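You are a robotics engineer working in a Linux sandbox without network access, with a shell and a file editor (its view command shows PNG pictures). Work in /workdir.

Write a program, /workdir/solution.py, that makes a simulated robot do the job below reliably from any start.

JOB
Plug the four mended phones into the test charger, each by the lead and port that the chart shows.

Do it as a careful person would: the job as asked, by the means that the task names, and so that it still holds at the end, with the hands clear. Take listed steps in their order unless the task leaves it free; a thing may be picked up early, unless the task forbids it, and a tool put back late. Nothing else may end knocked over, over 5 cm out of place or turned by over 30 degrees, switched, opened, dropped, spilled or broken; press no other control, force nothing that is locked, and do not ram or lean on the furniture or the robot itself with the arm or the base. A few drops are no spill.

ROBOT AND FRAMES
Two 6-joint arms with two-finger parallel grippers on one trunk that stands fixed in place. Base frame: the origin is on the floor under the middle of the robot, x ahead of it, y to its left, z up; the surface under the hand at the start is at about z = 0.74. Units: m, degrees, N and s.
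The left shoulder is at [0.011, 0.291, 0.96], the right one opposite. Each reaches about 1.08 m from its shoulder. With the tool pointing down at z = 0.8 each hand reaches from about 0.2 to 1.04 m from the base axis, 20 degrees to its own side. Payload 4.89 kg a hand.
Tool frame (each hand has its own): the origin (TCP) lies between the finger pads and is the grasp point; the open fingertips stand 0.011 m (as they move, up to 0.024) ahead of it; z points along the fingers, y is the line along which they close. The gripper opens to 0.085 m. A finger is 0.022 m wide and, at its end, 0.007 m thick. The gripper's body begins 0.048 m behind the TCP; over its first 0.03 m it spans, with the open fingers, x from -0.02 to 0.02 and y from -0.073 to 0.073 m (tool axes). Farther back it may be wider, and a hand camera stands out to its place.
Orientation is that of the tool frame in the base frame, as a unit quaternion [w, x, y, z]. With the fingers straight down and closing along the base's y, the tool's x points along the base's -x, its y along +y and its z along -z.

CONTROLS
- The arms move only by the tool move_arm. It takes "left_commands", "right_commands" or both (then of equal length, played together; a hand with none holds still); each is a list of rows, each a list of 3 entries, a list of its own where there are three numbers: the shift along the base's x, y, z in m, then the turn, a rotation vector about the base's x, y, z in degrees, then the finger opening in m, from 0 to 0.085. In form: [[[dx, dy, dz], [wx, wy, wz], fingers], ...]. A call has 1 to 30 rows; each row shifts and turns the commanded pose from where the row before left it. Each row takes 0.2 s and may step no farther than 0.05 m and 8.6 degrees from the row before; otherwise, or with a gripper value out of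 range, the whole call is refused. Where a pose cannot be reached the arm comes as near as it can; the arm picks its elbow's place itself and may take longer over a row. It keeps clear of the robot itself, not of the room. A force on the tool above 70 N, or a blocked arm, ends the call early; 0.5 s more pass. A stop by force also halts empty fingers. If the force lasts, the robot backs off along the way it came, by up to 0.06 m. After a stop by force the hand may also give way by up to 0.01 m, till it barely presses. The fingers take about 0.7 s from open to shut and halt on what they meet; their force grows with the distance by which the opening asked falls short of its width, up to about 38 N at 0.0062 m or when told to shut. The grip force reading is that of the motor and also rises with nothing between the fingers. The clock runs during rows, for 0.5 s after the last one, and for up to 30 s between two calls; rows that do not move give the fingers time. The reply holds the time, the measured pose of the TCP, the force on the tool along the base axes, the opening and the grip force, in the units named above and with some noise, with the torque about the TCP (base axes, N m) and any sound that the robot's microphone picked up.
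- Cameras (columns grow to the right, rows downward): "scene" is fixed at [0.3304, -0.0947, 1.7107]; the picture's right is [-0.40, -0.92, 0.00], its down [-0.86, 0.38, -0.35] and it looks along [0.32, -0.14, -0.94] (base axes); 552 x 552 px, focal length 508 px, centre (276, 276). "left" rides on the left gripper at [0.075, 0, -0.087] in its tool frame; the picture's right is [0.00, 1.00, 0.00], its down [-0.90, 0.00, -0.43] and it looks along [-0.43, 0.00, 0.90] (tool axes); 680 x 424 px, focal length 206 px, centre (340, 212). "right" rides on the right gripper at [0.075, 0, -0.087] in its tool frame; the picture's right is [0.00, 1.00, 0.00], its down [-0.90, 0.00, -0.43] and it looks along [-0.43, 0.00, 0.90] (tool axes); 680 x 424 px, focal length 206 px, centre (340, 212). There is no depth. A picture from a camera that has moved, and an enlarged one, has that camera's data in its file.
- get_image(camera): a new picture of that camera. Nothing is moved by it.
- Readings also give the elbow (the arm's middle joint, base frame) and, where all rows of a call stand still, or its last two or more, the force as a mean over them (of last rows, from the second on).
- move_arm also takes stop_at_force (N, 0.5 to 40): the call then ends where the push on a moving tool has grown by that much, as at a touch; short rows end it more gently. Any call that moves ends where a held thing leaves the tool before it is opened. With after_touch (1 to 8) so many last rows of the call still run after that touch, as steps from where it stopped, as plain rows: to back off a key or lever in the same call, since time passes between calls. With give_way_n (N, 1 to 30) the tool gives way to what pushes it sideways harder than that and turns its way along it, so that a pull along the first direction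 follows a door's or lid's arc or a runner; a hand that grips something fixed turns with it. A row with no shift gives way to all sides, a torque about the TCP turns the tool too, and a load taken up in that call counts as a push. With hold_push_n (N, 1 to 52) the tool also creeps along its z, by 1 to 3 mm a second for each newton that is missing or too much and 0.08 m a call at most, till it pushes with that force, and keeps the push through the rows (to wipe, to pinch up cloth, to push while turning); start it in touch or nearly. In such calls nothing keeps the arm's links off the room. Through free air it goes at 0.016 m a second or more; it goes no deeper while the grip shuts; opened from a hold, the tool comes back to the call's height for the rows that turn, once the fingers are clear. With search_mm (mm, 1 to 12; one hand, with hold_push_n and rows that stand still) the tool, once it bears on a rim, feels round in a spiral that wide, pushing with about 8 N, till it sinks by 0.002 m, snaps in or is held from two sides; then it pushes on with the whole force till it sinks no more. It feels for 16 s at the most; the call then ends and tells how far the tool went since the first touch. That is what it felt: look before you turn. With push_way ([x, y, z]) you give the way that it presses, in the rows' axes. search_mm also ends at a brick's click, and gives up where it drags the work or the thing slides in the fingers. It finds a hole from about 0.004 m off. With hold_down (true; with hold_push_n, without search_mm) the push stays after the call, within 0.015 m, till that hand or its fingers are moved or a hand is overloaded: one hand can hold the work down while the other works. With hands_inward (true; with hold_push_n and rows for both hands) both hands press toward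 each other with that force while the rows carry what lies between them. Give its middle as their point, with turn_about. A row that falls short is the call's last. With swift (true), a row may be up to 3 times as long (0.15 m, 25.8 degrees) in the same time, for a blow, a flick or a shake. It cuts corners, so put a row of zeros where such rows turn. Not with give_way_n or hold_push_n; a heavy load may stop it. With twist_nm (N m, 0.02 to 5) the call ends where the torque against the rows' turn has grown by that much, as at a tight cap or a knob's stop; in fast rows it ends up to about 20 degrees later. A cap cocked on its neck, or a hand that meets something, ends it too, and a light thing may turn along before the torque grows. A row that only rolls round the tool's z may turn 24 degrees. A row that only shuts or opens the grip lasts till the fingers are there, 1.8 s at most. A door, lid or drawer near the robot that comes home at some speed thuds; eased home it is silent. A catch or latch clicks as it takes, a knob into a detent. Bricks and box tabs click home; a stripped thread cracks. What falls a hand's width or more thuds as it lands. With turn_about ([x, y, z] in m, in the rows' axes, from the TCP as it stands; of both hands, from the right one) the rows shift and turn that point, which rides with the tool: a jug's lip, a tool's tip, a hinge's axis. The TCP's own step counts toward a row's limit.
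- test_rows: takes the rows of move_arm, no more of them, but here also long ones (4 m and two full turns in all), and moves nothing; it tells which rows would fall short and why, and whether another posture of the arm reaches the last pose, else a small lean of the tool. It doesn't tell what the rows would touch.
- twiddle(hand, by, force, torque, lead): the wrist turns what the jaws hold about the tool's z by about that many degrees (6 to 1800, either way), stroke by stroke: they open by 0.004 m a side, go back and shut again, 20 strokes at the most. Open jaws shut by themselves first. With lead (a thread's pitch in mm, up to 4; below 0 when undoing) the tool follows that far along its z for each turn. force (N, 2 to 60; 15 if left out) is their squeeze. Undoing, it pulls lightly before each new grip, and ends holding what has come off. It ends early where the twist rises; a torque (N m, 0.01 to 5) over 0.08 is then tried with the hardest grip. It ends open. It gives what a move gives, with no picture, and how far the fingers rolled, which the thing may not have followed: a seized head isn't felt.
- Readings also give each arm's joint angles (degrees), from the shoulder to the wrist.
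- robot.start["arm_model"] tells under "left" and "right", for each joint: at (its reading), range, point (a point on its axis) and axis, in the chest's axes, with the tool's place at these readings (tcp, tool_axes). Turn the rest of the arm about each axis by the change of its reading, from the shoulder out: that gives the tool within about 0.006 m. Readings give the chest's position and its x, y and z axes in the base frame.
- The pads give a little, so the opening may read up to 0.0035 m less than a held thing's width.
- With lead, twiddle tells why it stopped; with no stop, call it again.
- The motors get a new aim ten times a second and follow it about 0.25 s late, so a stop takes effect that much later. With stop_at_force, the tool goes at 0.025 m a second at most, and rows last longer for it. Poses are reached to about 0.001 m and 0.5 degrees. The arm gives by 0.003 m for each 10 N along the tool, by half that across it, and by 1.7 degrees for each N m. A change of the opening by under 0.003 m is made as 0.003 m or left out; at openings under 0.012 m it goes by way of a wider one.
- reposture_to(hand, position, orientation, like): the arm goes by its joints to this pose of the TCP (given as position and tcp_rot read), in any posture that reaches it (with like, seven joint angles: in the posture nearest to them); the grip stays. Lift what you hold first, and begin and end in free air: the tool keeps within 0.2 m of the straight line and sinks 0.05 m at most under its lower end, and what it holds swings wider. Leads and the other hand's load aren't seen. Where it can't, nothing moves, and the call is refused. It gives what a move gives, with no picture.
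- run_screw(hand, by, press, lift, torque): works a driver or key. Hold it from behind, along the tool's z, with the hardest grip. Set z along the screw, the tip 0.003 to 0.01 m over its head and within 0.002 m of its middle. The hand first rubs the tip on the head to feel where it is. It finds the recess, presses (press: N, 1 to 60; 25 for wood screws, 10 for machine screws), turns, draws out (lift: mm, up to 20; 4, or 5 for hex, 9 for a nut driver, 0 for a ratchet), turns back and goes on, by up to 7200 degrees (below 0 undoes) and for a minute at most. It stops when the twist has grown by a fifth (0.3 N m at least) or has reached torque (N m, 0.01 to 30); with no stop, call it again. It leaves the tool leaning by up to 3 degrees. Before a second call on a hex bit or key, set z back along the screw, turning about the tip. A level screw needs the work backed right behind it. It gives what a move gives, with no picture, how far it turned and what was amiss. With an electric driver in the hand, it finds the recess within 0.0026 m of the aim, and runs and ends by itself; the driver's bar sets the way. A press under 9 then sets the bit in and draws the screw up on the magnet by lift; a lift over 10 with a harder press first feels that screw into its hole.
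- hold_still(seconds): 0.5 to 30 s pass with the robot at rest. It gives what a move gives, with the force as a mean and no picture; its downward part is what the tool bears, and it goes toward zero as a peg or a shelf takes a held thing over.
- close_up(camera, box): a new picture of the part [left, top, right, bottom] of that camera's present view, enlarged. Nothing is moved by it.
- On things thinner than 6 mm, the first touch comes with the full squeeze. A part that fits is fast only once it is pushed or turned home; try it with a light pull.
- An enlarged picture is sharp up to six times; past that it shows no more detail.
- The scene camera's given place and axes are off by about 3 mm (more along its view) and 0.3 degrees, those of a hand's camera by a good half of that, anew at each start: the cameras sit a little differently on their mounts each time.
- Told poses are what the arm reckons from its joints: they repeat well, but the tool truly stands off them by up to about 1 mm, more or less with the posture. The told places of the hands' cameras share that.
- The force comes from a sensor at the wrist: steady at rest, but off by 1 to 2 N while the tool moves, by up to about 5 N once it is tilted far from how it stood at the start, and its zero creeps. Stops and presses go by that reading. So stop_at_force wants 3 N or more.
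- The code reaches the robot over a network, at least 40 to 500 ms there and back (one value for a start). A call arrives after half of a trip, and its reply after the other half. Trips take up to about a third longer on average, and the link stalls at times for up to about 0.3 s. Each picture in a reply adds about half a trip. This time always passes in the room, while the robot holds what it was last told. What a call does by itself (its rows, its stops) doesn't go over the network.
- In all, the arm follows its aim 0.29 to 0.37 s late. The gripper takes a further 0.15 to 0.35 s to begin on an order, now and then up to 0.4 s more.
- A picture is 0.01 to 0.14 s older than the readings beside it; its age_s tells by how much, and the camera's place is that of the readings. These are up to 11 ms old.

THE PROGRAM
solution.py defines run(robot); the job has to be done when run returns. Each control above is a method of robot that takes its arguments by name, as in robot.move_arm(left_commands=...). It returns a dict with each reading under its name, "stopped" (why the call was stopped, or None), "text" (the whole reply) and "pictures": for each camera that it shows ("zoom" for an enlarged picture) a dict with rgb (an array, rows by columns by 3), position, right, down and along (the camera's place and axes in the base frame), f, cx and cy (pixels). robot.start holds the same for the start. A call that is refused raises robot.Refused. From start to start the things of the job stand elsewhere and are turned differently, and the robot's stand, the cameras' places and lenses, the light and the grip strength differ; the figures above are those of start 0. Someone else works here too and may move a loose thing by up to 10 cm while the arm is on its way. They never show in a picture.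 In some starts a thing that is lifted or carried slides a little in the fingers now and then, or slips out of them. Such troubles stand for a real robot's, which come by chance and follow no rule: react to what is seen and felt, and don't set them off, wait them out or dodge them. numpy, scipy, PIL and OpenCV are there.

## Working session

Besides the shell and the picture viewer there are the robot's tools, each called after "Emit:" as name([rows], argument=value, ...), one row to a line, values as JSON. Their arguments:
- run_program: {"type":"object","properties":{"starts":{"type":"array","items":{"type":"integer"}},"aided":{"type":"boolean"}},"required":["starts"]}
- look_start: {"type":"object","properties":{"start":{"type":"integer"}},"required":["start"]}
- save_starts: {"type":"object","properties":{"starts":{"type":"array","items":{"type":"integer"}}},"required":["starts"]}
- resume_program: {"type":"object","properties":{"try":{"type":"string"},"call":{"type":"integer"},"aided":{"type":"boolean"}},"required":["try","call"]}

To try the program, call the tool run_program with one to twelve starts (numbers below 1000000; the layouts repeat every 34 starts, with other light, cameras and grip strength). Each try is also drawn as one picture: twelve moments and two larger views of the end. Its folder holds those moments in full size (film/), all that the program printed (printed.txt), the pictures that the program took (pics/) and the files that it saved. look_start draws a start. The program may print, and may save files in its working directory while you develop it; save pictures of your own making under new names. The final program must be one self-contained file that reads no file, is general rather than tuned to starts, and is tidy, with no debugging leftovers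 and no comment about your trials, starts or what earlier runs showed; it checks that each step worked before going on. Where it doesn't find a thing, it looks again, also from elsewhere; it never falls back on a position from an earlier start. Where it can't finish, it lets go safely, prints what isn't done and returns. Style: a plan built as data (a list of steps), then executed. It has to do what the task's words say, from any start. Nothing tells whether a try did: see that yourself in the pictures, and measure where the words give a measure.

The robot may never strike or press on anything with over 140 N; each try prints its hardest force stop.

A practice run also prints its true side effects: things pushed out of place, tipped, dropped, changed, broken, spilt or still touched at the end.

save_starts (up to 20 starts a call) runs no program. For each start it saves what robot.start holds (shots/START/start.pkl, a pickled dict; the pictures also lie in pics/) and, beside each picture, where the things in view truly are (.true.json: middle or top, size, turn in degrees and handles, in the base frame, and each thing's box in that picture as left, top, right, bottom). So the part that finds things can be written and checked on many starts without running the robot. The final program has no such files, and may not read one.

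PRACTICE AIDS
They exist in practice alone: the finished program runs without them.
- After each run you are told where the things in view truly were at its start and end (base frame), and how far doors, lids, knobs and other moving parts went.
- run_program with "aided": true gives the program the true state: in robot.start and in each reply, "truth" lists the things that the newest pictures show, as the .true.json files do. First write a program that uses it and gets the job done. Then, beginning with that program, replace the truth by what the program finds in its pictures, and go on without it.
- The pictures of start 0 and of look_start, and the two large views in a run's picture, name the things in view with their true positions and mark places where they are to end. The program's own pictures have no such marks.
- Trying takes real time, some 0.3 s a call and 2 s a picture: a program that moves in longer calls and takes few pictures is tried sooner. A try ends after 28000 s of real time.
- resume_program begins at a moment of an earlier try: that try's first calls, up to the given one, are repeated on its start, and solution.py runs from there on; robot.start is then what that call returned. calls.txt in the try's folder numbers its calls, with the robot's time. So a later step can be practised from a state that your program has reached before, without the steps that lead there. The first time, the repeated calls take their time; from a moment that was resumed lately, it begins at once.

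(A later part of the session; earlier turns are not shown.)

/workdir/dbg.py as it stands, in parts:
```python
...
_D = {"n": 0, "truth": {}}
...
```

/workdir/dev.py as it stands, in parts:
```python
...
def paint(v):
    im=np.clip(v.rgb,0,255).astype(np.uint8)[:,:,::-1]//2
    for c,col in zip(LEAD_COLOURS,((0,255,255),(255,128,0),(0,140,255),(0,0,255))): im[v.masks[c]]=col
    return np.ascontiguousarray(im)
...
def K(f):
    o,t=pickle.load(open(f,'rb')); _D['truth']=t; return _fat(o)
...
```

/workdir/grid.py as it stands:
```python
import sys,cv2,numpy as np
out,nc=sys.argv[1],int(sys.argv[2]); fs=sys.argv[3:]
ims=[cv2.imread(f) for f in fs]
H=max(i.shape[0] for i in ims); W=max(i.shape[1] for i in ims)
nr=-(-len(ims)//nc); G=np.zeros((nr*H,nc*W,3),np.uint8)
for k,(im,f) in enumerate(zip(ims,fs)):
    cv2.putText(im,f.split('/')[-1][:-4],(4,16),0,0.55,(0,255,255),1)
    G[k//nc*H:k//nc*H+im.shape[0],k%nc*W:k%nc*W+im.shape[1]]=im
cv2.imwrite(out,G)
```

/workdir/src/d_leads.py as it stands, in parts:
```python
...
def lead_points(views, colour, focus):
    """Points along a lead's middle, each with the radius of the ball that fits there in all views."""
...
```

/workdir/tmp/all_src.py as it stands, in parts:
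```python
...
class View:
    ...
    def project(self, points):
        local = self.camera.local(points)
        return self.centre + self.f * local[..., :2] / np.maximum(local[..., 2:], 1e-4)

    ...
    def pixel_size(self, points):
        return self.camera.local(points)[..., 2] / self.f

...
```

```bash
cd /workdir; ls runs/014_start1/*seated*; python3 grid.py tmp/g.png 2 runs/014_start1/s049_seated.png runs/014_start1/s021_seated.png runs/014_start1/s011_inspect.png runs/014_start1/s036_inspect.png  runs/014_start1/s020_inspect.png runs/014_start1/s048_inspect.png; grep -h "seated" runs/014_start*/log.txt
```

```text
runs/014_start1/s006_seated.png
runs/014_start1/s021_seated.png
runs/014_start1/s027_seated.png
runs/014_start1/s037_seated.png
runs/014_start1/s043_seated.png
runs/014_start1/s049_seated.png
runs/014_start1/s057_seated.png
runs/014_start1/s063_seated.png
  seated 0.04 [ 0.1844  0.296  -0.438 ]
  seated 0.14 [ 0.0053  0.227  -0.236 ]
  seated 0.08 [ 0.1798  0.1246 -0.5048]
  seated 0.16 [-0.0091 -0.0273 -0.3053]
  seated 0.12 [0.2083 0.3367 0.1364]
  seated 0.15 [ 0.0878  0.4092 -0.1358]
  seated 0.13 [-0.2183  0.3418 -0.6547]
  seated 0.05 [ 0.3162  0.1013 -0.1143]
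  seated 0.15 [-0.6051  0.0466 -0.4698]
  seated 0.06 [0.5201 0.0072 0.0407]
  seated 0.13 [ 0.194   0.3334 -0.3537]
  seated 0.11 [ 0.0626  0.3158 -0.1151]
  seated 0.13 [-0.0594 -0.1116 -3.2325]
  seated 0.05 [ 0.2039 -0.1518  0.0961]
  seated 0.14 [ 0.44    0.11   -0.4027]
  seated 0.05 [0.1509 0.4064 0.081 ]
  seated 0.17 [-0.5591  0.2795 -0.8368]
  seated 0.11 [0.6385 0.5481 0.3101]
  seated 0.19 [0.2866 0.2269 0.7651]
  seated 0.14 [0.3726 0.2603 0.1998]
  seated 0.77 [2.9739 1.6339 0.6819]
  seated 0.05 [ 0.1253  0.1588 -0.0365]
  seated 0.14 [-0.4019  0.5218  0.1106]
  seated 0.08 [ 0.2973 -0.0358  0.2658]
  seated 0.15 [-0.1543  0.2534 -0.2702]
  seated 0.11 [-0.3341  0.4029 -0.1689]
  seated 0.13 [-0.5021 -0.1437 -3.2828]
  seated 0.14 [0.0425 0.3299 0.2773]
  seated 0.11 [-0.7663  0.242   0.0595]
  seated 0.04 [-0.021  -0.0121 -0.0403]
  seated 0.13 [-0.5612  0.1062 -0.0765]
  seated 0.06 [0.2276 0.0114 0.0104]
  seated 0.15 [ 0.0323  0.1037 -0.0143]
  seated 0.11 [-0.1067  0.2338 -0.1266]
  seated 0.14 [ 0.295  -0.0138 -3.7004]
  seated 0.06 [-0.1322 -0.1795 -0.5279]
  seated 0.04 [ 0.2522 -0.0792 -0.1875]
  seated 0.05 [0.2723 0.3978 0.0696]
  seated 0.14 [-0.219   0.322   0.2788]
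  seated 0.1 [-0.089  -0.0198 -0.0608]
  seated 0.14 [-0.5547  0.2065 -3.3734]
  seated 0.07 [0.1405 0.3452 0.0457]
  seated 0.15 [ 0.2711 -0.4929 -0.5847]
  seated 0.13 [-0.1808  0.0186  0.1522]
```

View /workdir/tmp/g.png

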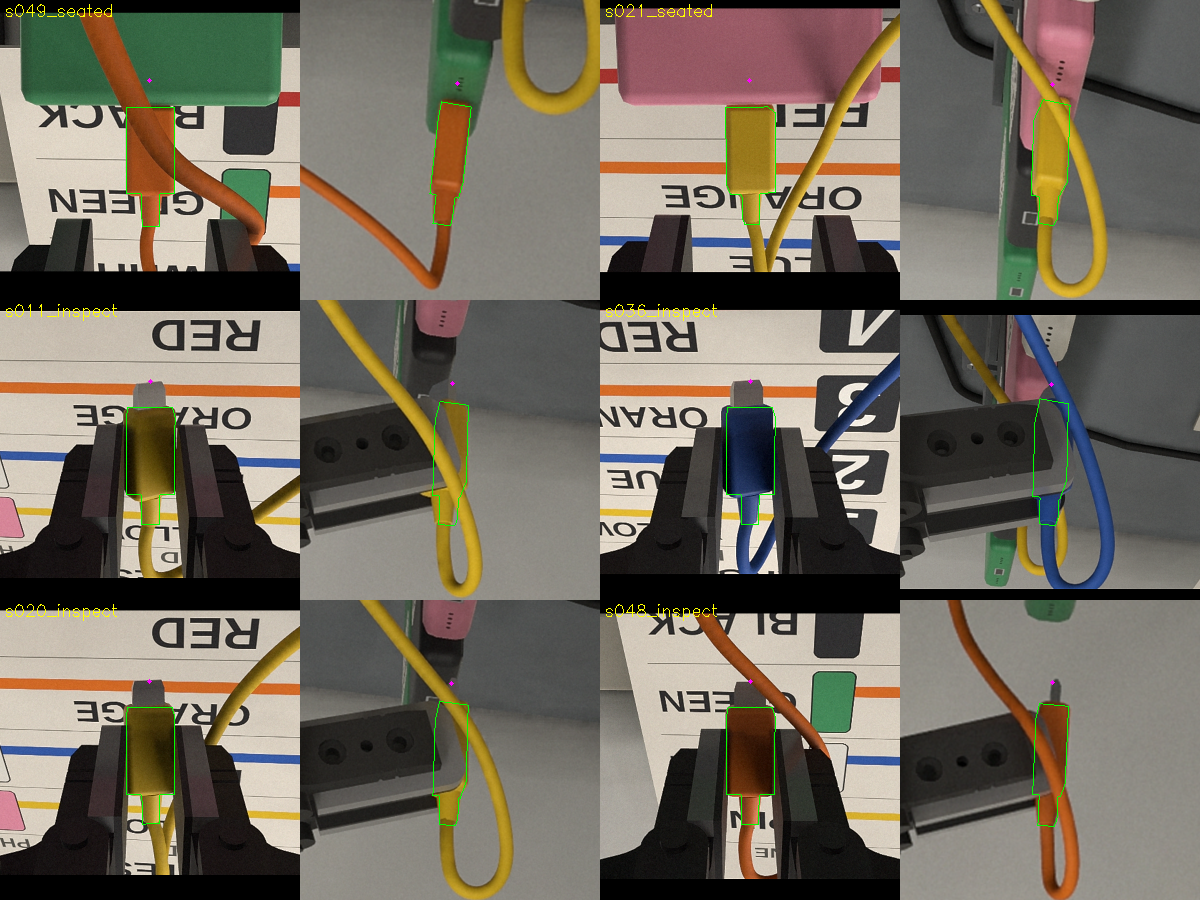

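```bash
cd /workdir; ls -l --time-style=full-iso runs/014_start1/log.txt runs/014_start1/k001* runs/014_start0/log.txt runs/014_start31/log.txt| cut -c30-; ls runs/014_start31 runs/014_start31/film; tail -n 12 runs/014_start31/calls.txt | cut -c1-250; ls runs | tail -n 20
```

```text
171 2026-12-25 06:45:47.895994277 +0000 runs/014_start0/log.txt
110 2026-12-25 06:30:23.036273182 +0000 runs/014_start1/k001_survey.pkl
855 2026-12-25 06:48:00.447988324 +0000 runs/014_start1/log.txt
276 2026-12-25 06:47:59.152101142 +0000 runs/014_start31/log.txt
runs/014_start31:
calls.txt
film
film.png
hang.txt
k001_survey.pkl
k004_inspect.pkl
k007_survey.pkl
k010_inspect.pkl
k012_survey.pkl
k015_inspect.pkl
k018_survey.pkl
k021_inspect.pkl
k024_survey.pkl
k026_survey.pkl
k028_survey.pkl
k031_inspect.pkl
k034_survey.pkl
k037_inspect.pkl
k040_survey.pkl
k043_inspect.pkl
k046_survey.pkl
k047_survey.pkl
k048_survey.pkl
k050_survey.pkl
k053_inspect.pkl
k056_survey.pkl
k058_survey.pkl
k059_survey.pkl
k061_survey.pkl
k063_survey.pkl
k064_survey.pkl
log.txt
pics
printed.txt
s002_survey.png
s003_hover.png
s005_inspect.png
s006_seated.png
s008_survey.png
s009_hover.png
s011_inspect.png
s013_survey.png
s014_hover.png
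s016_inspect.png
s017_seated.png
s019_survey.png
s020_hover.png
s022_inspect.png
s023_seated.png
s025_survey.png
s027_survey.png
s029_survey.png
s030_hover.png
s032_inspect.png
s033_seated.png
s035_survey.png
s036_hover.png
s038_inspect.png
s039_seated.png
s041_survey.png
s042_hover.png
s044_inspect.png
s045_seated.png
s049_survey.png
s051_survey.png
s052_hover.png
s054_inspect.png
s055_seated.png
s057_survey.png
s060_survey.png
s062_survey.png
s065_survey.png
solution.py

runs/014_start31/film:
00_0s.png
01_38s.png
02_78s.png
03_125s.png
04_176s.png
05_247s.png
06_308s.png
07_431s.png
08_596s.png
09_734s.png
10_857s.png
11_994s.png
486 972.0 s move_arm
487 973.7 s move_arm
488 977.9 s move_arm
489 979.1 s move_arm
490 981.2 s move_arm
491 983.2 s move_arm
492 985.8 s move_arm
493 987.5 s move_arm
494 989.3 s move_arm
495 991.2 s move_arm
496 992.6 s move_arm
497 993.9 s move_arm
008_start21
008_start24
008_start28
008_start3
008_start31
008_start32
008_start5
009_start0
010_start0
011_start0
012_start0
012_start1
013_start0
013_start1
014_start0
014_start1
014_start10
014_start3
014_start31
014_start5
```

View /workdir/runs/014_start31/film.png

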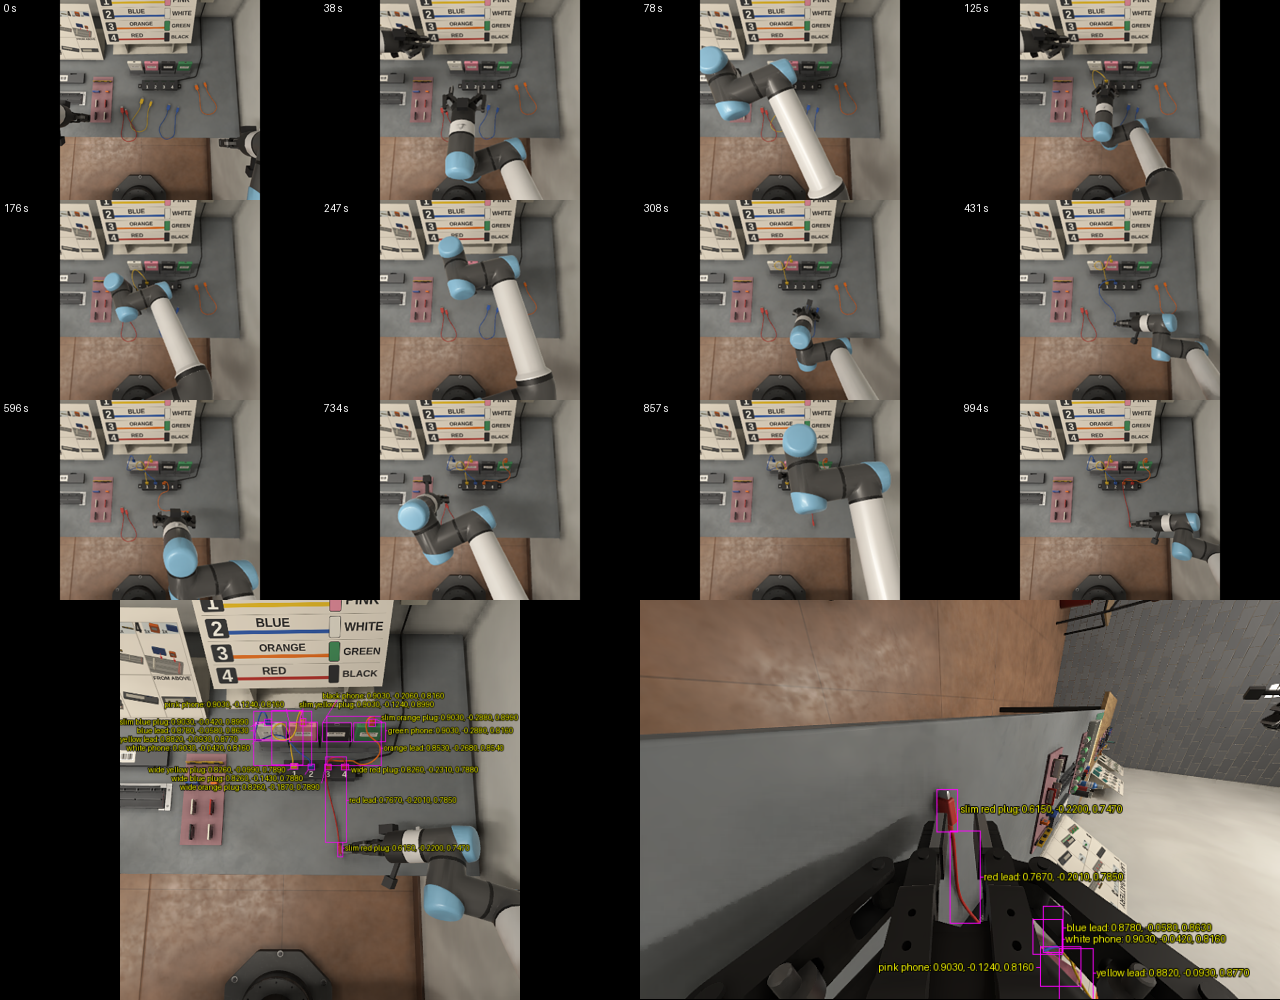

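```bash
cd /workdir; cat > tmp/v1.py <<'E'
exec(open('/workdir/dev.py').read())
ims=[]
for f in sys.argv[1:]:
    lead,shape,views,focus=K(f)
    print(f,lead,shape,focus)
    row=[cv2.resize(np.clip(v.rgb,0,255).astype(np.uint8)[:,:,::-1],(480,300),interpolation=cv2.INTER_AREA) for v in views]
    ims.append(np.hstack(row))
cv2.imwrite('tmp/g.png',np.vstack(ims))
E
ls runs/014_start0/*survey.pkl | tail -n 12 | tr '\n' ' '; grep -n "kept.*survey\|STEP" runs/014_start0/log.txt | tail -n 24 | cut -c1-70
```

```text
runs/014_start0/k028_survey.pkl runs/014_start0/k034_survey.pkl runs/014_start0/k040_survey.pkl runs/014_start0/k042_survey.pkl runs/014_start0/k043_survey.pkl runs/014_start0/k044_survey.pkl runs/014_start0/k050_survey.pkl runs/014_start0/k052_survey.pkl runs/014_start0/k058_survey.pkl runs/014_start0/k059_survey.pkl runs/014_start0/k061_survey.pkl runs/014_start0/k062_survey.pkl 95:STEP the blue lead into the white phone 1 (466.3, 21, 244)
96:  kept 28 survey
108:STEP the orange lead into port 3 0 (534.8, 23, 279)
109:  kept 34 survey
121:STEP the orange lead into the green phone 0 (607.8, 27, 313)
122:  kept 40 survey
129:STEP the orange lead into the green phone 1 (639.2, 28, 330)
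130:  kept 42 survey
133:STEP the orange lead into the green phone 2 (649.8, 29, 338)
134:  kept 43 survey
138:STEP the red lead into port 4 0 (661.3, 30, 346)
139:  kept 44 survey
151:STEP the red lead into the black phone 0 (737.6, 34, 380)
152:  kept 50 survey
158:STEP the red lead into the black phone 1 (774.4, 35, 400)
159:  kept 52 survey
170:STEP the orange lead into the green phone 3 (839.2, 38, 435)
171:  kept 58 survey
175:STEP the orange lead into the green phone 4 (851.2, 39, 443)
176:  kept 59 survey
183:STEP the orange lead into the green phone 5 (881.2, 40, 460)
184:  kept 61 survey
189:STEP the orange lead into the green phone 6 (893.5, 42, 468)
190:  kept 62 survey
```

```bash
cd /workdir; python3 tmp/v1.py runs/014_start0/k040_survey.pkl runs/014_start0/k042_survey.pkl runs/014_start0/k061_survey.pkl runs/014_start31/k058_survey.pkl
```

```text
runs/014_start0/k040_survey.pkl orange slim [ 0.6552 -0.1309  0.7404]
runs/014_start0/k042_survey.pkl orange slim [ 0.6567 -0.133   0.7404]
runs/014_start0/k061_survey.pkl orange slim [ 0.7034 -0.1273  0.7404]
runs/014_start31/k058_survey.pkl red slim [ 0.7417 -0.2191  0.7406]
```

View /workdir/tmp/g.png

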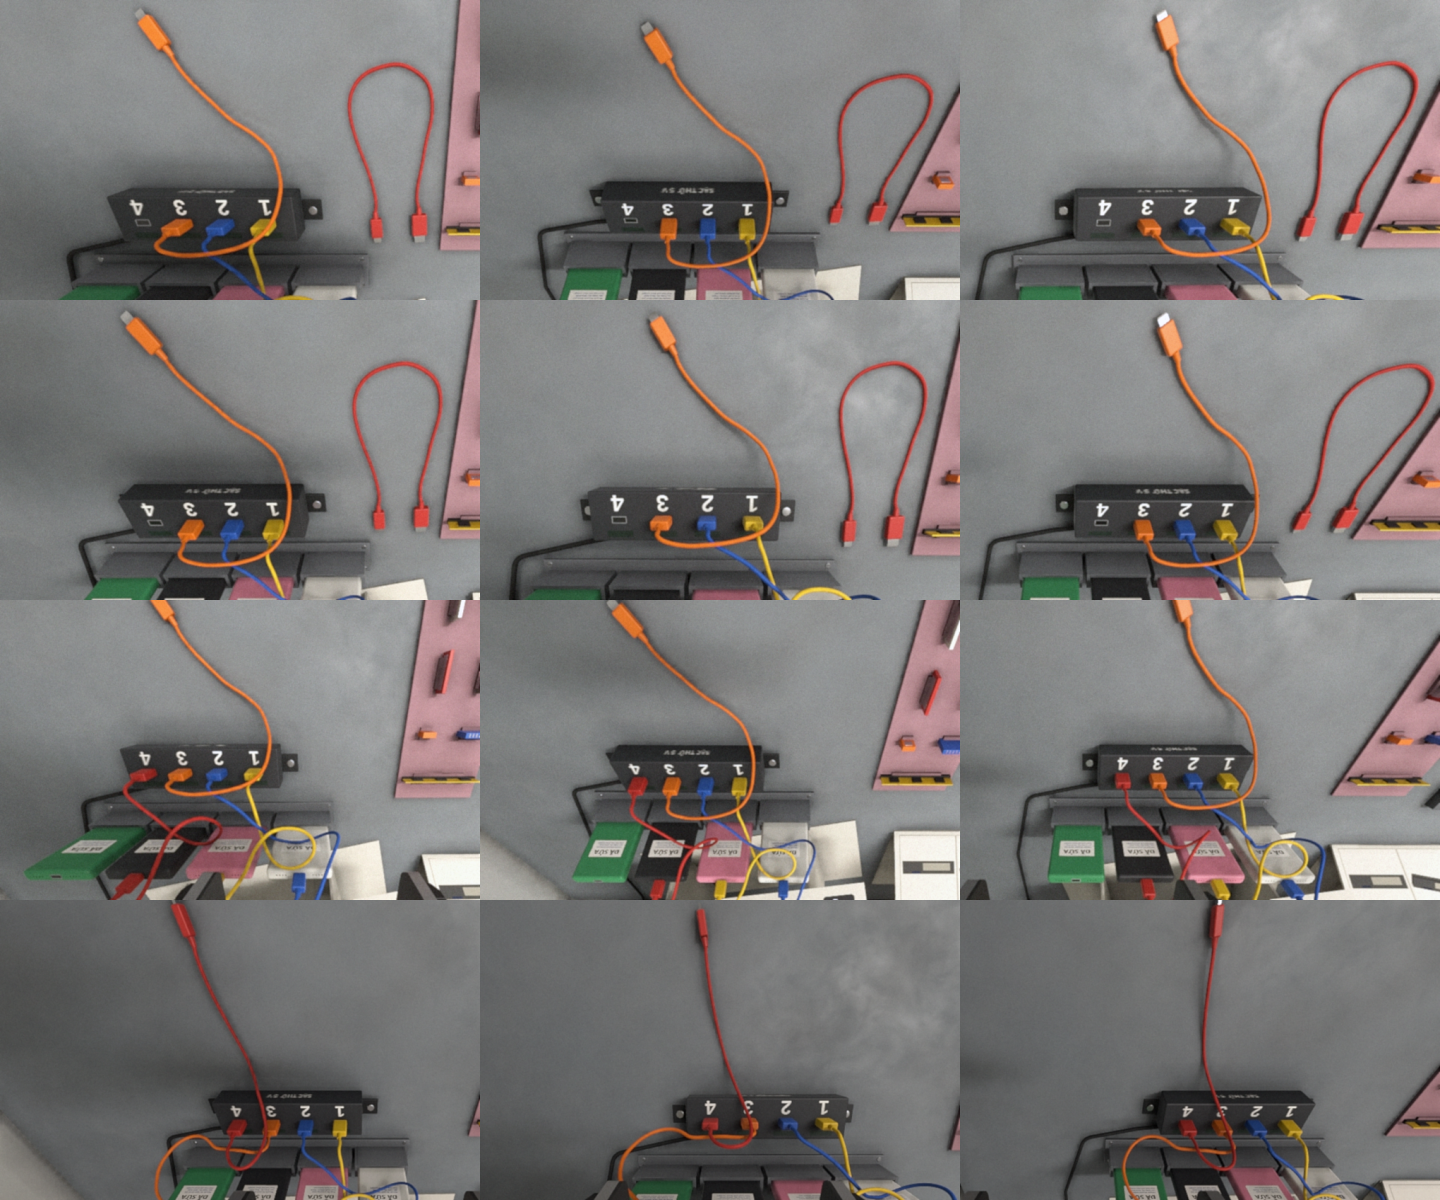

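```bash
cd /workdir; cat > tmp/v2.py <<'E'
exec(open('/workdir/dev.py').read())
ims=[]
for f in sys.argv[1:]:
    lead,shape,views,focus=K(f)
    t=np.array(_D['truth'][f'{shape} {lead} plug']['centre'])
    row=[]
    for v in views:
        c=v.project(t).astype(int); print(c, v.rgb.shape, v.pixel_size(t), v.rgb[max(c[1],0),c[0]])
        im=np.clip(v.rgb,0,255).astype(np.uint8)[:,:,::-1]
        for i in (im,paint(v)):
            p=np.pad(i,((60,60),(60,60),(0,0)))
            row.append(cv2.resize(p[c[1]:c[1]+120,c[0]:c[0]+120],(240,240),interpolation=cv2.INTER_NEAREST))
    pts,r=lead_points(views,lead,focus); near=np.linalg.norm(pts-t,axis=1)<0.012
    print(f, near.sum(), r[near].max() if near.any() else None)
    ims.append(np.hstack(row))
cv2.imwrite('tmp/g.png',np.vstack(ims))
E
python3 tmp/v2.py runs/014_start0/k040_survey.pkl runs/014_start0/k042_survey.pkl runs/014_start0/k059_survey.pkl
```

```text
[220  49] (424, 680, 3) 0.0006359930824140147 [248. 140.  54.]
[253  68] (424, 680, 3) 0.0005941300773645492 [231. 122.  46.]
[292  49] (424, 680, 3) 0.000637143737125289 [246. 174. 119.]
runs/014_start0/k040_survey.pkl 67 0.0031843497842361803
[206  53] (424, 680, 3) 0.000591533733574962 [228. 118.  41.]
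[260  49] (424, 680, 3) 0.0006466799768617945 [247. 148.  81.]
[298  54] (424, 680, 3) 0.0005939976052826887 [245. 166. 111.]
runs/014_start0/k042_survey.pkl 62 0.0021754235653490507
[208  52] (424, 680, 3) 0.000595754028413636 [231. 120.  42.]
[261  53] (424, 680, 3) 0.0006543038369004658 [241. 133.  60.]
[298  54] (424, 680, 3) 0.0005966418897843597 [245. 146.  78.]
runs/014_start0/k059_survey.pkl 124 0.00681875555798282
```

View /workdir/tmp/g.png

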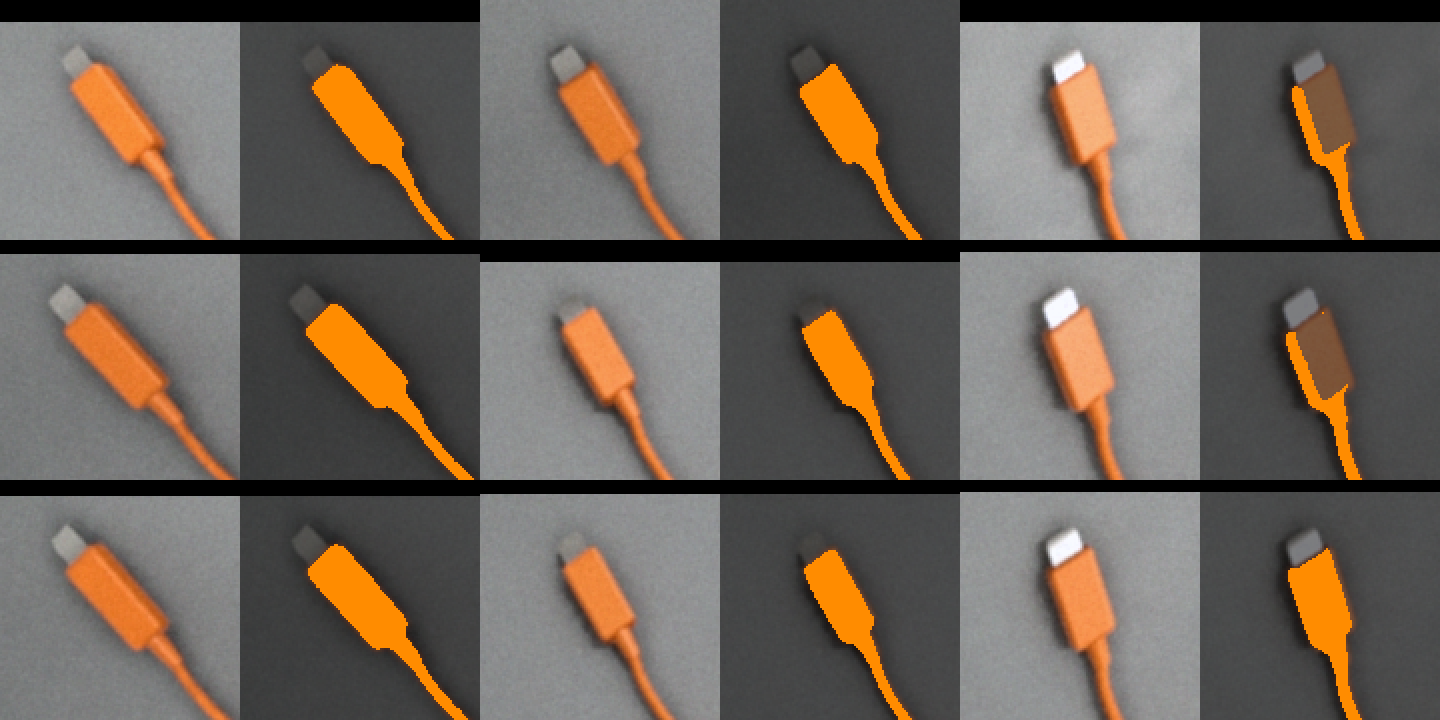

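```bash
cd /workdir; grep -n "kept\|STEP" runs/014_start10/log.txt | tail -n 12 | cut -c1-60; ls runs/014_start10/*.png | tail -n 9; python3 grid.py tmp/g.png 1 $(ls runs/014_start10/s*.png | tail -n 7 | head -n 5); python3 - <<'E'
import json,glob
for s in (0,1,3,5,10):
    f=glob.glob(f'/workdir/shots/{s}/pics/*scene*.true.json')
    if not f: continue
    t=json.load(open(f[0])); t=t if isinstance(t,list) else t['things']
    print(s,[ (x['name'],x.get('centre') or x.get('top'),x.get('size'),x.get('yaw',x.get('turn'))) for x in t if 'plug' not in x['name'] and 'lead' not in x['name'] and 'phone' not in x['name']] if s<2 else '')
E
```

```text
82:STEP the orange lead into port 3 0 (348.5, 23, 206)
83:  kept 27 survey
89:  kept 30 inspect
95:STEP the orange lead into the green phone 0 (418.0, 28, 2
96:  kept 33 survey
102:STEP the orange lead into the green phone 1 (450.1, 30, 
103:  kept 35 survey
109:  kept 38 inspect
116:STEP the orange lead into the green phone 2 (512.4, 33, 
117:  kept 41 survey
124:STEP the red lead into port 4 0 (551.7, 34, 317)
125:  kept 43 survey
runs/014_start10/s031_inspect.png
runs/014_start10/s032_seated.png
runs/014_start10/s034_survey.png
runs/014_start10/s036_survey.png
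runs/014_start10/s037_hover.png
runs/014_start10/s039_inspect.png
runs/014_start10/s040_seated.png
runs/014_start10/s042_survey.png
runs/014_start10/s044_survey.png
0 [('plus contact', [0.622, 0.121, 0.755], [0.004, 0.04, 0.018], -90.0), ('heat sensor', [0.686, 0.115, 0.755], [0.016, 0.006, 0.018], -90.0), ('bridge contact', [0.556, 0.121, 0.755], [0.004, 0.04, 0.018], -90.0)]
1 [('minus contact', [0.656, 0.169, 0.755], [0.004, 0.04, 0.018], -90.0), ('bridge contact', [0.656, 0.121, 0.755], [0.004, 0.04, 0.018], -90.0), ('bridge contact', [0.722, 0.169, 0.755], [0.004, 0.04, 0.018], -90.0), ('plus contact', [0.722, 0.121, 0.755], [0.004, 0.04, 0.018], -90.0)]
3 
5 
10 
```

View /workdir/tmp/g.png

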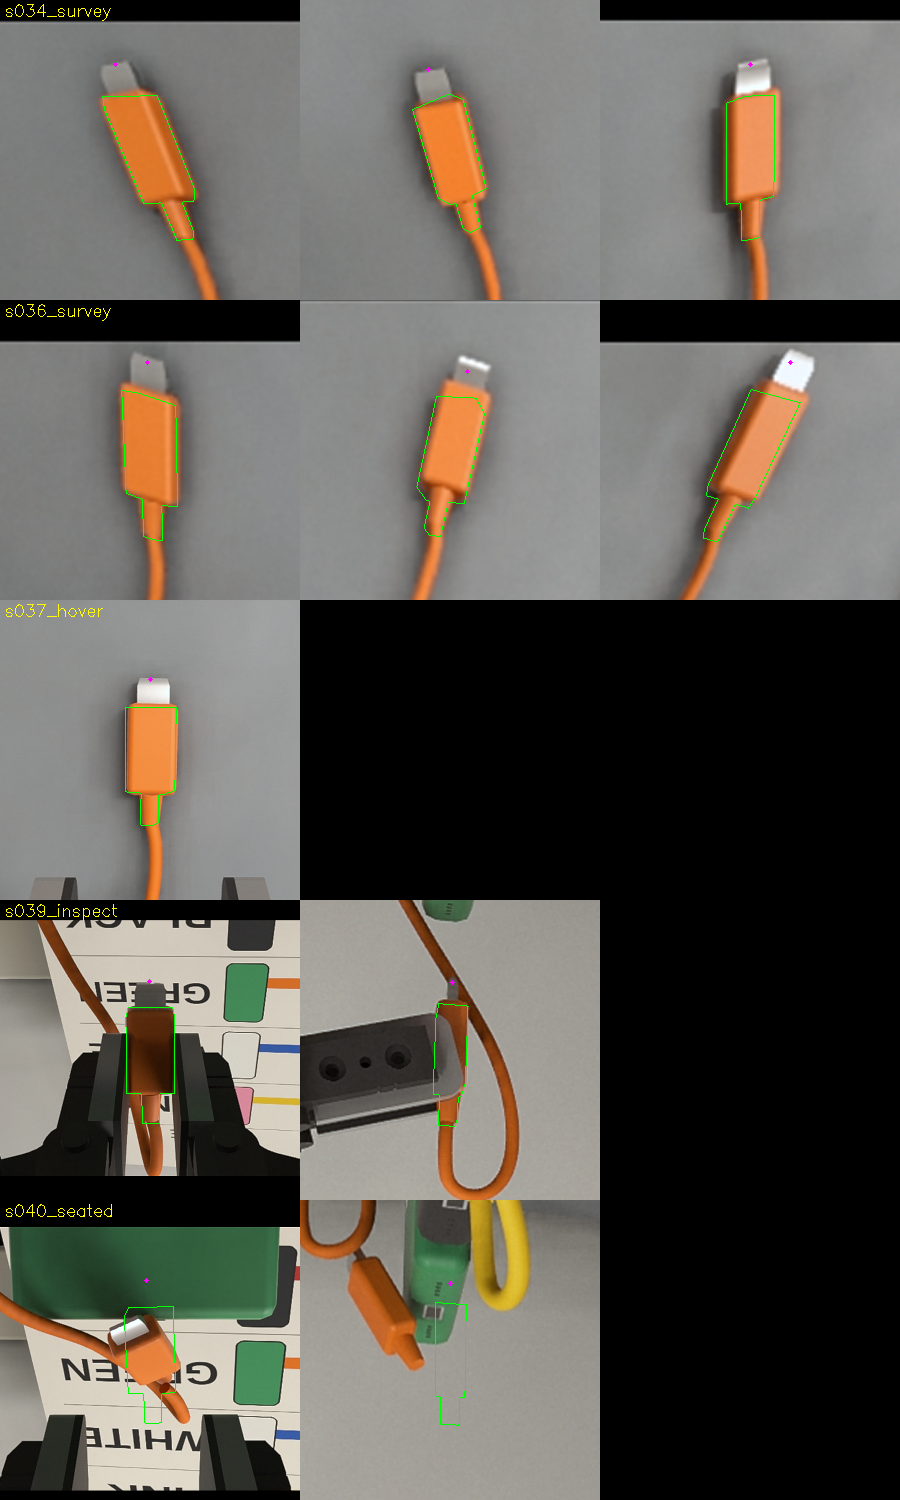

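```bash
cd /workdir; head -n 24 runs/014_start10/log.txt | cut -c1-150; python3 - <<'E'
import pickle
for k in ('k030_inspect','k038_inspect','k041_survey'):
    o,t=pickle.load(open(f'/workdir/runs/014_start10/{k}.pkl','rb'))
    print(k,{n:(x['centre'],x.get('yaw')) for n,x in t.items() if 'green' in n or 'slim orange' in n or 'charger' in n})
print(t['green phone'])
E
grep -h "inspect \[" runs/014_start*/log.txt | grep slim | cut -c1-130
```

```text
charger [ 0.8274 -0.215   0.776 ]
fixture (array([ 0.8265, -0.2156,  0.7765]), np.float64(0.05660854669756295), array([[ 0.9033, -0.0926,  0.8865],
       [ 0.9035, -0.1745,  0.8865],
       [ 0.9036, -0.2565,  0.8865],
       [ 0.9037, -0.3385,  0.8865]]), array([ 0.0267, -0.2223, -0.908 ,  0.1085, -0.0902,  0.1478]))
chart [(1, 'yellow', 'pink'), (2, 'blue', 'white'), (3, 'orange', 'green'), (4, 'red', 'black')]
sight left port 1 [-0.041  -1.9969  2.0637]
sight left the pink phone False
sight left port 2 False
sight left the white phone False
sight left port 3 False
sight left the green phone [-4.5427 -0.6594  1.239 ]
sight left port 4 [-0.1951 -0.8992  1.4385]
sight left the black phone False
sight right the green phone [-0.0279  0.0817 -0.0665]
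sight right the black phone [-0.0473  0.3803 -0.1126]
sight right the pink phone [0.0319 0.2355 0.0752]
sight right the white phone [-0.0433  0.1602 -0.1036]
sight right port 4 [ 0.1179 -0.1444  0.1891]
sight right port 3 [-0.0507 -0.0184 -0.0819]
sight right port 2 [-0.089  -0.0492 -0.1441]
sight right port 1 [-0.0871 -0.0967 -0.1394]
burdens [('yellow', (0, True, 0)), ('blue', (0, True, 0)), ('orange', (0, True, 0)), ('red', (0, True, 0))]
STEP the yellow lead into port 1 0 (61.9, 5, 48)
k030_inspect {'slim orange plug': ([0.655, -0.322, 0.745], -76.0), 'green phone': ([0.903, -0.338, 0.816], -90.0)}
k038_inspect {'slim orange plug': ([0.903, -0.338, 0.931], -90.0), 'green phone': ([0.903, -0.338, 0.816], -90.0)}
k041_survey {'slim orange plug': ([0.794, -0.359, 0.744], -109.0), 'green phone': ([0.903, -0.338, 0.816], -90.0)}
{'name': 'green phone', 'centre': [0.903, -0.338, 0.816], 'size': [0.068, 0.014, 0.14], 'yaw': -90.0, 'tilt': 0, 'foot_top_z': [0.746, 0.886]}
  inspect [0.1  0.79] [-0.8 -0.4 -1.3] [-0.  0.  0.]  slim yellow plug err [-1.   0.7 -0.2]
  inspect [0.1  0.64] [-0.1 -0.1  0.3] [-0.  0. -0.]  slim yellow plug err [-0.5  0.4  0.3]
  inspect [0.05 0.46] [ 0.4 -0.5 -0. ] [-0.1  0.   0. ]  slim yellow plug err [-0.8  0.5 -0.9]
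  inspect [0.08 0.68] [-0.7 -1.1  2.5] [-0.4  0.  -0. ]  slim blue plug err [-0.5 -0.2  0.3]
  inspect [0.06 0.45] [-0.5 -0.6 -0.8] [-0.2 -0.1 -0. ]  slim red plug err [-1.1  0.1  0.1]
  inspect [0.13 0.59] [-0.3  0.6  1.4] [-0.1 -0.  -0. ]  slim yellow plug err [ 1.3 -0.1 -0.5]
  inspect [0.14 0.67] [ 0.1 -0.1 -0.1] [ 0.1 -0.1 -0. ]  slim yellow plug err [ 0.8 -0.5 -0.4]
  inspect [0.12 0.63] [-0.1  0.4  0. ] [-0.4 -0.   0. ]  slim yellow plug err [-0.5 -0.2 -0.1]
  inspect [0.12 1.07] [-0.2  1.4 -0.4] [ 0. -0. -0.]  slim blue plug err [-0.5  0.8 -0.5]
  inspect [0.08 0.41] [ 0.8  0.6 -0. ] [ 0.1 -0.  -0. ]  slim orange plug err [-0.2 -0.3 -0.3]
  inspect [0.12 0.28] [-0.7  0.7 -0.2] [0.1 0.  0. ]  slim red plug err [-0.9  0.2  0.1]
  inspect [0.19 0.67] [2.8 0.1 1.8] [ 0. -0.  0.]  slim yellow plug err [ 1.7 -0.  -3. ]
  inspect [0.07 0.89] [-0.9 -0.  -0.5] [-0.2  0.   0. ]  slim blue plug err [ 0.8 -0.1  0.4]
  inspect [0.14 0.74] [ 1.5 -0.1 -4.7] [ 0. -0.  0.]  slim orange plug err [-2.7 -0.3 -1.4]
  inspect [0.08 0.43] [-0.2  0.1  0.5] [ 0.1 -0.  -0. ]  slim yellow plug err [0.3 0.6 1.9]
  inspect [0.16 0.44] [-0.3  0.2  0.3] [-0.  -0.1 -0. ]  slim blue plug err [-0.3  0.4  1. ]
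  inspect [0.08 0.43] [-0.3  0.2  0.4] [ 0.1 -0.1 -0. ]  slim orange plug err [ 0.2 -0.3  1.2]
  inspect [0.04 0.58] [-0.3 -0.   2.5] [-0.  0. -0.]  slim red plug err [0.2 0.2 1.8]
  inspect [0.34 0.45] [-0.4  2.3  5.3] [-0.2  0.1  0. ]  slim yellow plug err [-0.8  2.5  1.3]
  inspect [0.12 0.54] [-0.   0.3  1.3] [-0.1  0.   0. ]  slim yellow plug err [0.2 0.5 0.2]
  inspect [0.09 0.49] [-0.5  0.4  1.4] [-0.2 -0.   0. ]  slim blue plug err [0.7 0.9 0.9]
  inspect [0.09 0.38] [ 1.2  0.5 -0.4] [-0.  0.  0.]  slim orange plug err [ 0.4  0.9 -0.2]
  inspect [0.08 0.25] [0.2 0.2 0. ] [ 0.1 -0.  -0. ]  slim blue plug err [-0.5  0.2 -2. ]
  inspect [0.1  0.48] [0.1 0.2 0.5] [ 0.1 -0.1  0. ]  slim orange plug err [-0.4  0.1 -1.9]
  inspect [0.12 0.19] [-0.4  0.6  0.6] [ 0.7 -0.  -0. ]  slim red plug err [ 0.3  0.1 -1.3]
  inspect [0.1  0.42] [0.6 0.1 0.2] [-0. -0. -0.]  slim yellow plug err [-0.3  0.7 -1.3]
```

```bash
cd /workdir; ls runs/014_start10/pics | head -n 40 | tr '\n' ' '; grep -c False runs/014_start*/log.txt; grep "sight left" runs/014_start{0,3,5,31}/log.txt | cut -d: -f2 | cut -c11-70 | paste - - - - | cut -c1-220
```

```text
000_left.json 000_left.png 000_right.json 000_right.png 000_scene.json 000_scene.png 004_right.json 004_right.png 006_zoom.json 006_zoom.png 009_zoom.json 009_zoom.png 011_zoom.json 011_zoom.png 014_zoom.json 014_zoom.png 016_zoom.json 016_zoom.png 019_zoom.json 019_zoom.png 021_left.json 021_left.png 023_zoom.json 023_zoom.png 024_zoom.json 024_zoom.png 025_zoom.json 025_zoom.png 026_zoom.json 026_zoom.png 027_zoom.json 027_zoom.png 028_zoom.json 028_zoom.png 029_zoom.json 029_zoom.png 030_zoom.json 030_zoom.png 035_zoom.json 035_zoom.png runs/014_start0/log.txt:14
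runs/014_start1/log.txt:15
runs/014_start10/log.txt:12
runs/014_start3/log.txt:12
runs/014_start31/log.txt:17
runs/014_start5/log.txt:16
 port 1 [-0.3328  0.1501 -0.084 ]	 the pink phone [-0.6375  0.1924 -0.4864]	 port 2 [-0.4494  0.1697 -0.1089]	 the white phone [-0.5298  0.2547 -0.4488]
 port 3 [-0.5399  0.1559 -0.0999]	 the green phone [-0.7955  0.0276 -0.2134]	 port 4 [-0.6618  0.1183 -0.0423]	 the black phone [-0.7638  0.0843 -0.3381]
 port 1 [ 1.0671 -0.6745  0.4667]	 the pink phone [ 1.468  -0.3078  0.8265]	 port 2 [ 1.0943 -0.6921  0.5982]	 the white phone [ 1.4742 -0.2746  0.6058]
 port 3 [ 1.1302 -0.6951  0.7137]	 the green phone [ 1.4467 -0.2837  1.0945]	 port 4 [ 1.1509 -0.7297  0.8824]	 the black phone [ 1.4746 -0.3229  1.0391]
 port 1 [ 0.0414  0.9646 -1.0152]	 the pink phone [ 0.5463  0.336  -0.5882]	 port 2 [-0.0252  0.7592 -0.9176]	 the white phone [ 0.4913  0.5909 -0.7745]
 port 3 [-0.0334  0.6336 -0.8728]	 the green phone [ 0.5146  0.0781 -0.1629]	 port 4 [-0.0672  0.4682 -0.7164]	 the black phone [ 0.5067  0.1617 -0.3355]
 port 1 [ 0.2884 -1.2712  1.249 ]	 the pink phone [ 0.0978 -0.6909  1.3913]	 port 2 [ 0.3169 -1.2125  1.3923]	 the white phone [ 0.0984 -0.8771  1.2651]
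 port 3 [ 0.3423 -1.0787  1.4118]	 the green phone False	 port 4 [ 0.3191 -1.0743  1.5959]	 the black phone [ 0.065  -0.591   1.5219]
```

```bash
cd /workdir; python3 grid.py tmp/g.png 3 runs/014_start10/pics/021_left.png runs/014_start10/pics/02[3-9]_zoom.png runs/014_start10/pics/030_zoom.png; python3 -c "
import cv2; i=cv2.imread('/workdir/tmp/g.png'); print(i.shape); cv2.imwrite('/workdir/tmp/g.png',cv2.resize(i,None,fx=0.7,fy=0.7,interpolation=cv2.INTER_AREA))"
```

```text
(1272, 2040, 3)
```

View /workdir/tmp/g.png

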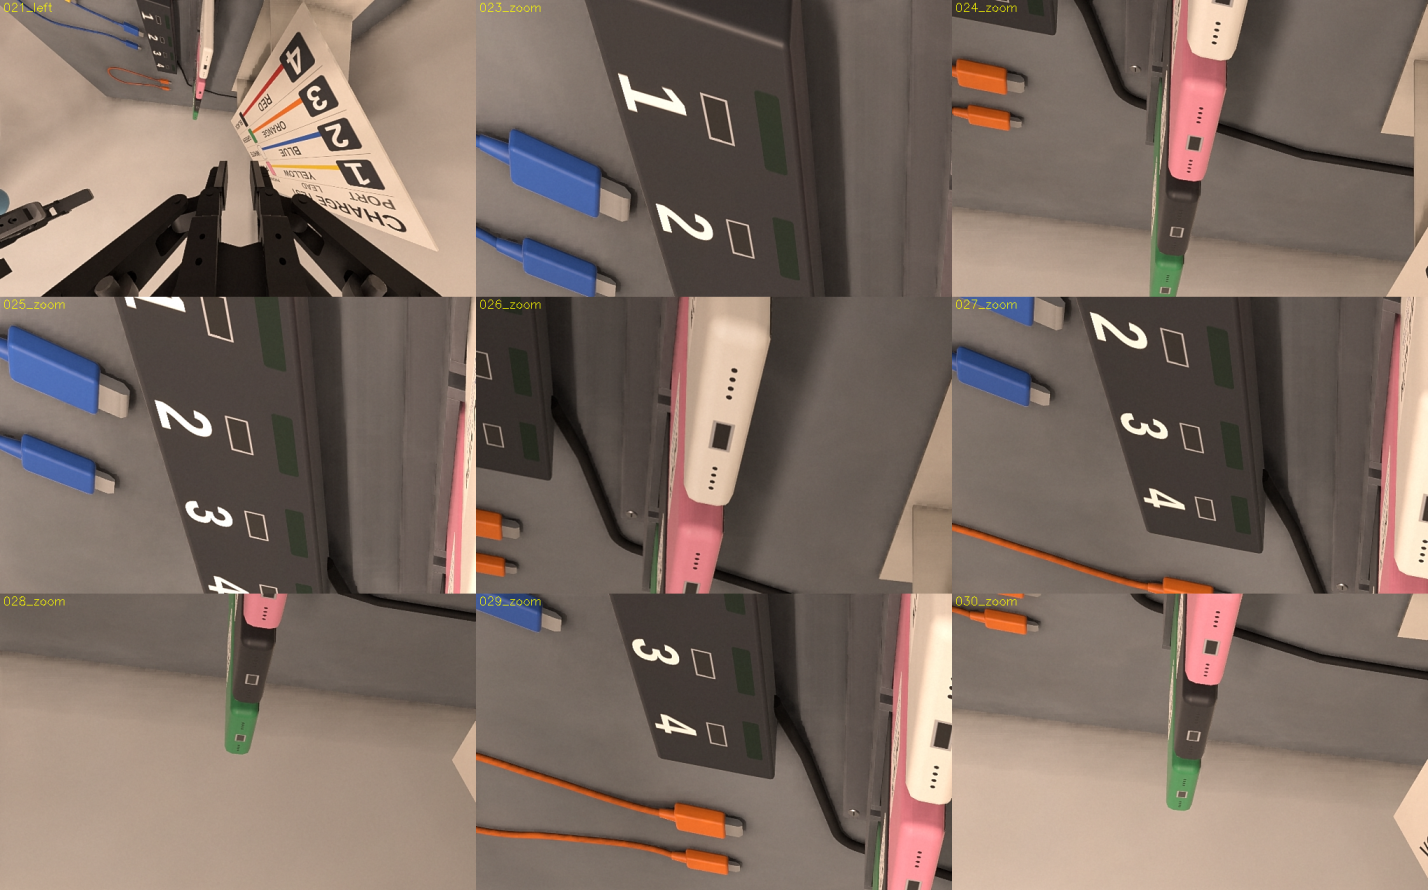

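```bash
cd /workdir; grep -v "^sight\|^burd" runs/014_start0/log.txt | sed -n 17,56p | cut -c1-150; ls runs/014_start3/pics | grep png | tail -n 8; python3 grid.py tmp/g.png 2 runs/014_start0/s011_inspect.png runs/014_start0/s013_inspect.png runs/014_start3/film/11*.png runs/014_start5/film/11*.png
```

```text
  inspect [0.04 0.1 ] [ 0.8 -0.6 -0.9] [-0.2 -0.1 -0. ]  wide yellow plug err [-0.9 -0.  -0. ]
  push 20 [ 9.8  0.1 -0.4] snap 0.0171
  seated 0.04 [ 0.1844  0.296  -0.438 ]
STEP the yellow lead into the pink phone 0 (149.3, 10, 82)
  kept 7 survey
  spot [ 0.6066 -0.0911  0.7457] 0.15 1.0 slim p[ 0.6057 -0.0914  0.7459] head -159 pitch -2 roll 4 | slim yellow plug err [-0.6 -0.2 -1. ]
  spot [ 0.6169 -0.0874  0.7459] 0.17 1.0 slim p[ 0.6069 -0.091   0.7458] head -159 pitch -3 roll 32 | slim yellow plug err [ 0.6  0.3 -1.2]
  grasp (np.float64(0.1), 0.025)
  hover 0.11 slim p[ 0.6056 -0.0914  0.746 ] head -159 pitch -1 roll 9 | slim yellow plug err [-0.7 -0.2 -1. ]
  closed 0.0148 [-0.6354 -0.4855 -0.5016]
  kept 10 inspect
  tilt [-0.1 -4.2 -0. ]
  inspect [0.1  0.79] [-0.8 -0.4 -1.3] [-0.  0.  0.]  slim yellow plug err [-1.   0.7 -0.2]
  push 20 [0.6 0.6 0.2] None 0.0148
  push 20 [ 0.7 -0.3 -0.9] None 0.0148
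  push 20 [ 1.  -0.4  0.8] None 0.0148
  push 20 [ 0.8 -0.2 -2.6] None 0.0148
  push 20 [0.7 0.6 1.4] None 0.0148
  kept 12 inspect
  tilt [-0.  -3.8 -0. ]
  inspect [0.1  0.64] [-0.1 -0.1  0.3] [-0.  0. -0.]  slim yellow plug err [-0.5  0.4  0.3]
  push 20 [ 0.3  0.1 -0.4] None 0.0148
  push 20 [0.5 0.4 0.1] None 0.0148
  push 20 [ 0.7 -1.  -0.1] None 0.0148
  push 20 [ 0.7  0.1 -2.8] None 0.0148
  push 20 [ 0.7 -0.4  2.4] None 0.0148
  TROUBLE the plug does not go in
STEP the yellow lead into the pink phone 1 (287.6, 14, 154)
  kept 14 survey
  spot [ 0.6165 -0.0948  0.7435] 0.12 1.0 slim p[ 0.6153 -0.0944  0.7439] head 154 pitch 0 roll 5 | slim yellow plug err [ 0.  -0.7 -0.1]
  grasp (np.float64(1.1), 0.025)
  hover 0.1 slim p[ 0.6152 -0.0942  0.7439] head 154 pitch 1 roll 5 | slim yellow plug err [-0.1 -0.5 -0.1]
  closed 0.0132 [0.5455 0.1585 0.2047]
  kept 17 inspect
  tilt [-0.1  0.4 -0. ]
  inspect [0.05 0.46] [ 0.4 -0.5 -0. ] [-0.1  0.   0. ]  slim yellow plug err [-0.8  0.5 -0.9]
  push 20 [ 7.5  0.  -0.3] snap 0.0129
  seated 0.14 [ 0.0053  0.227  -0.236 ]
STEP the blue lead into port 2 0 (352.6, 16, 189)
  kept 20 survey
427_zoom.png
429_zoom.png
431_zoom.png
433_zoom.png
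435_zoom.png
437_zoom.png
439_zoom.png
441_zoom.png
```

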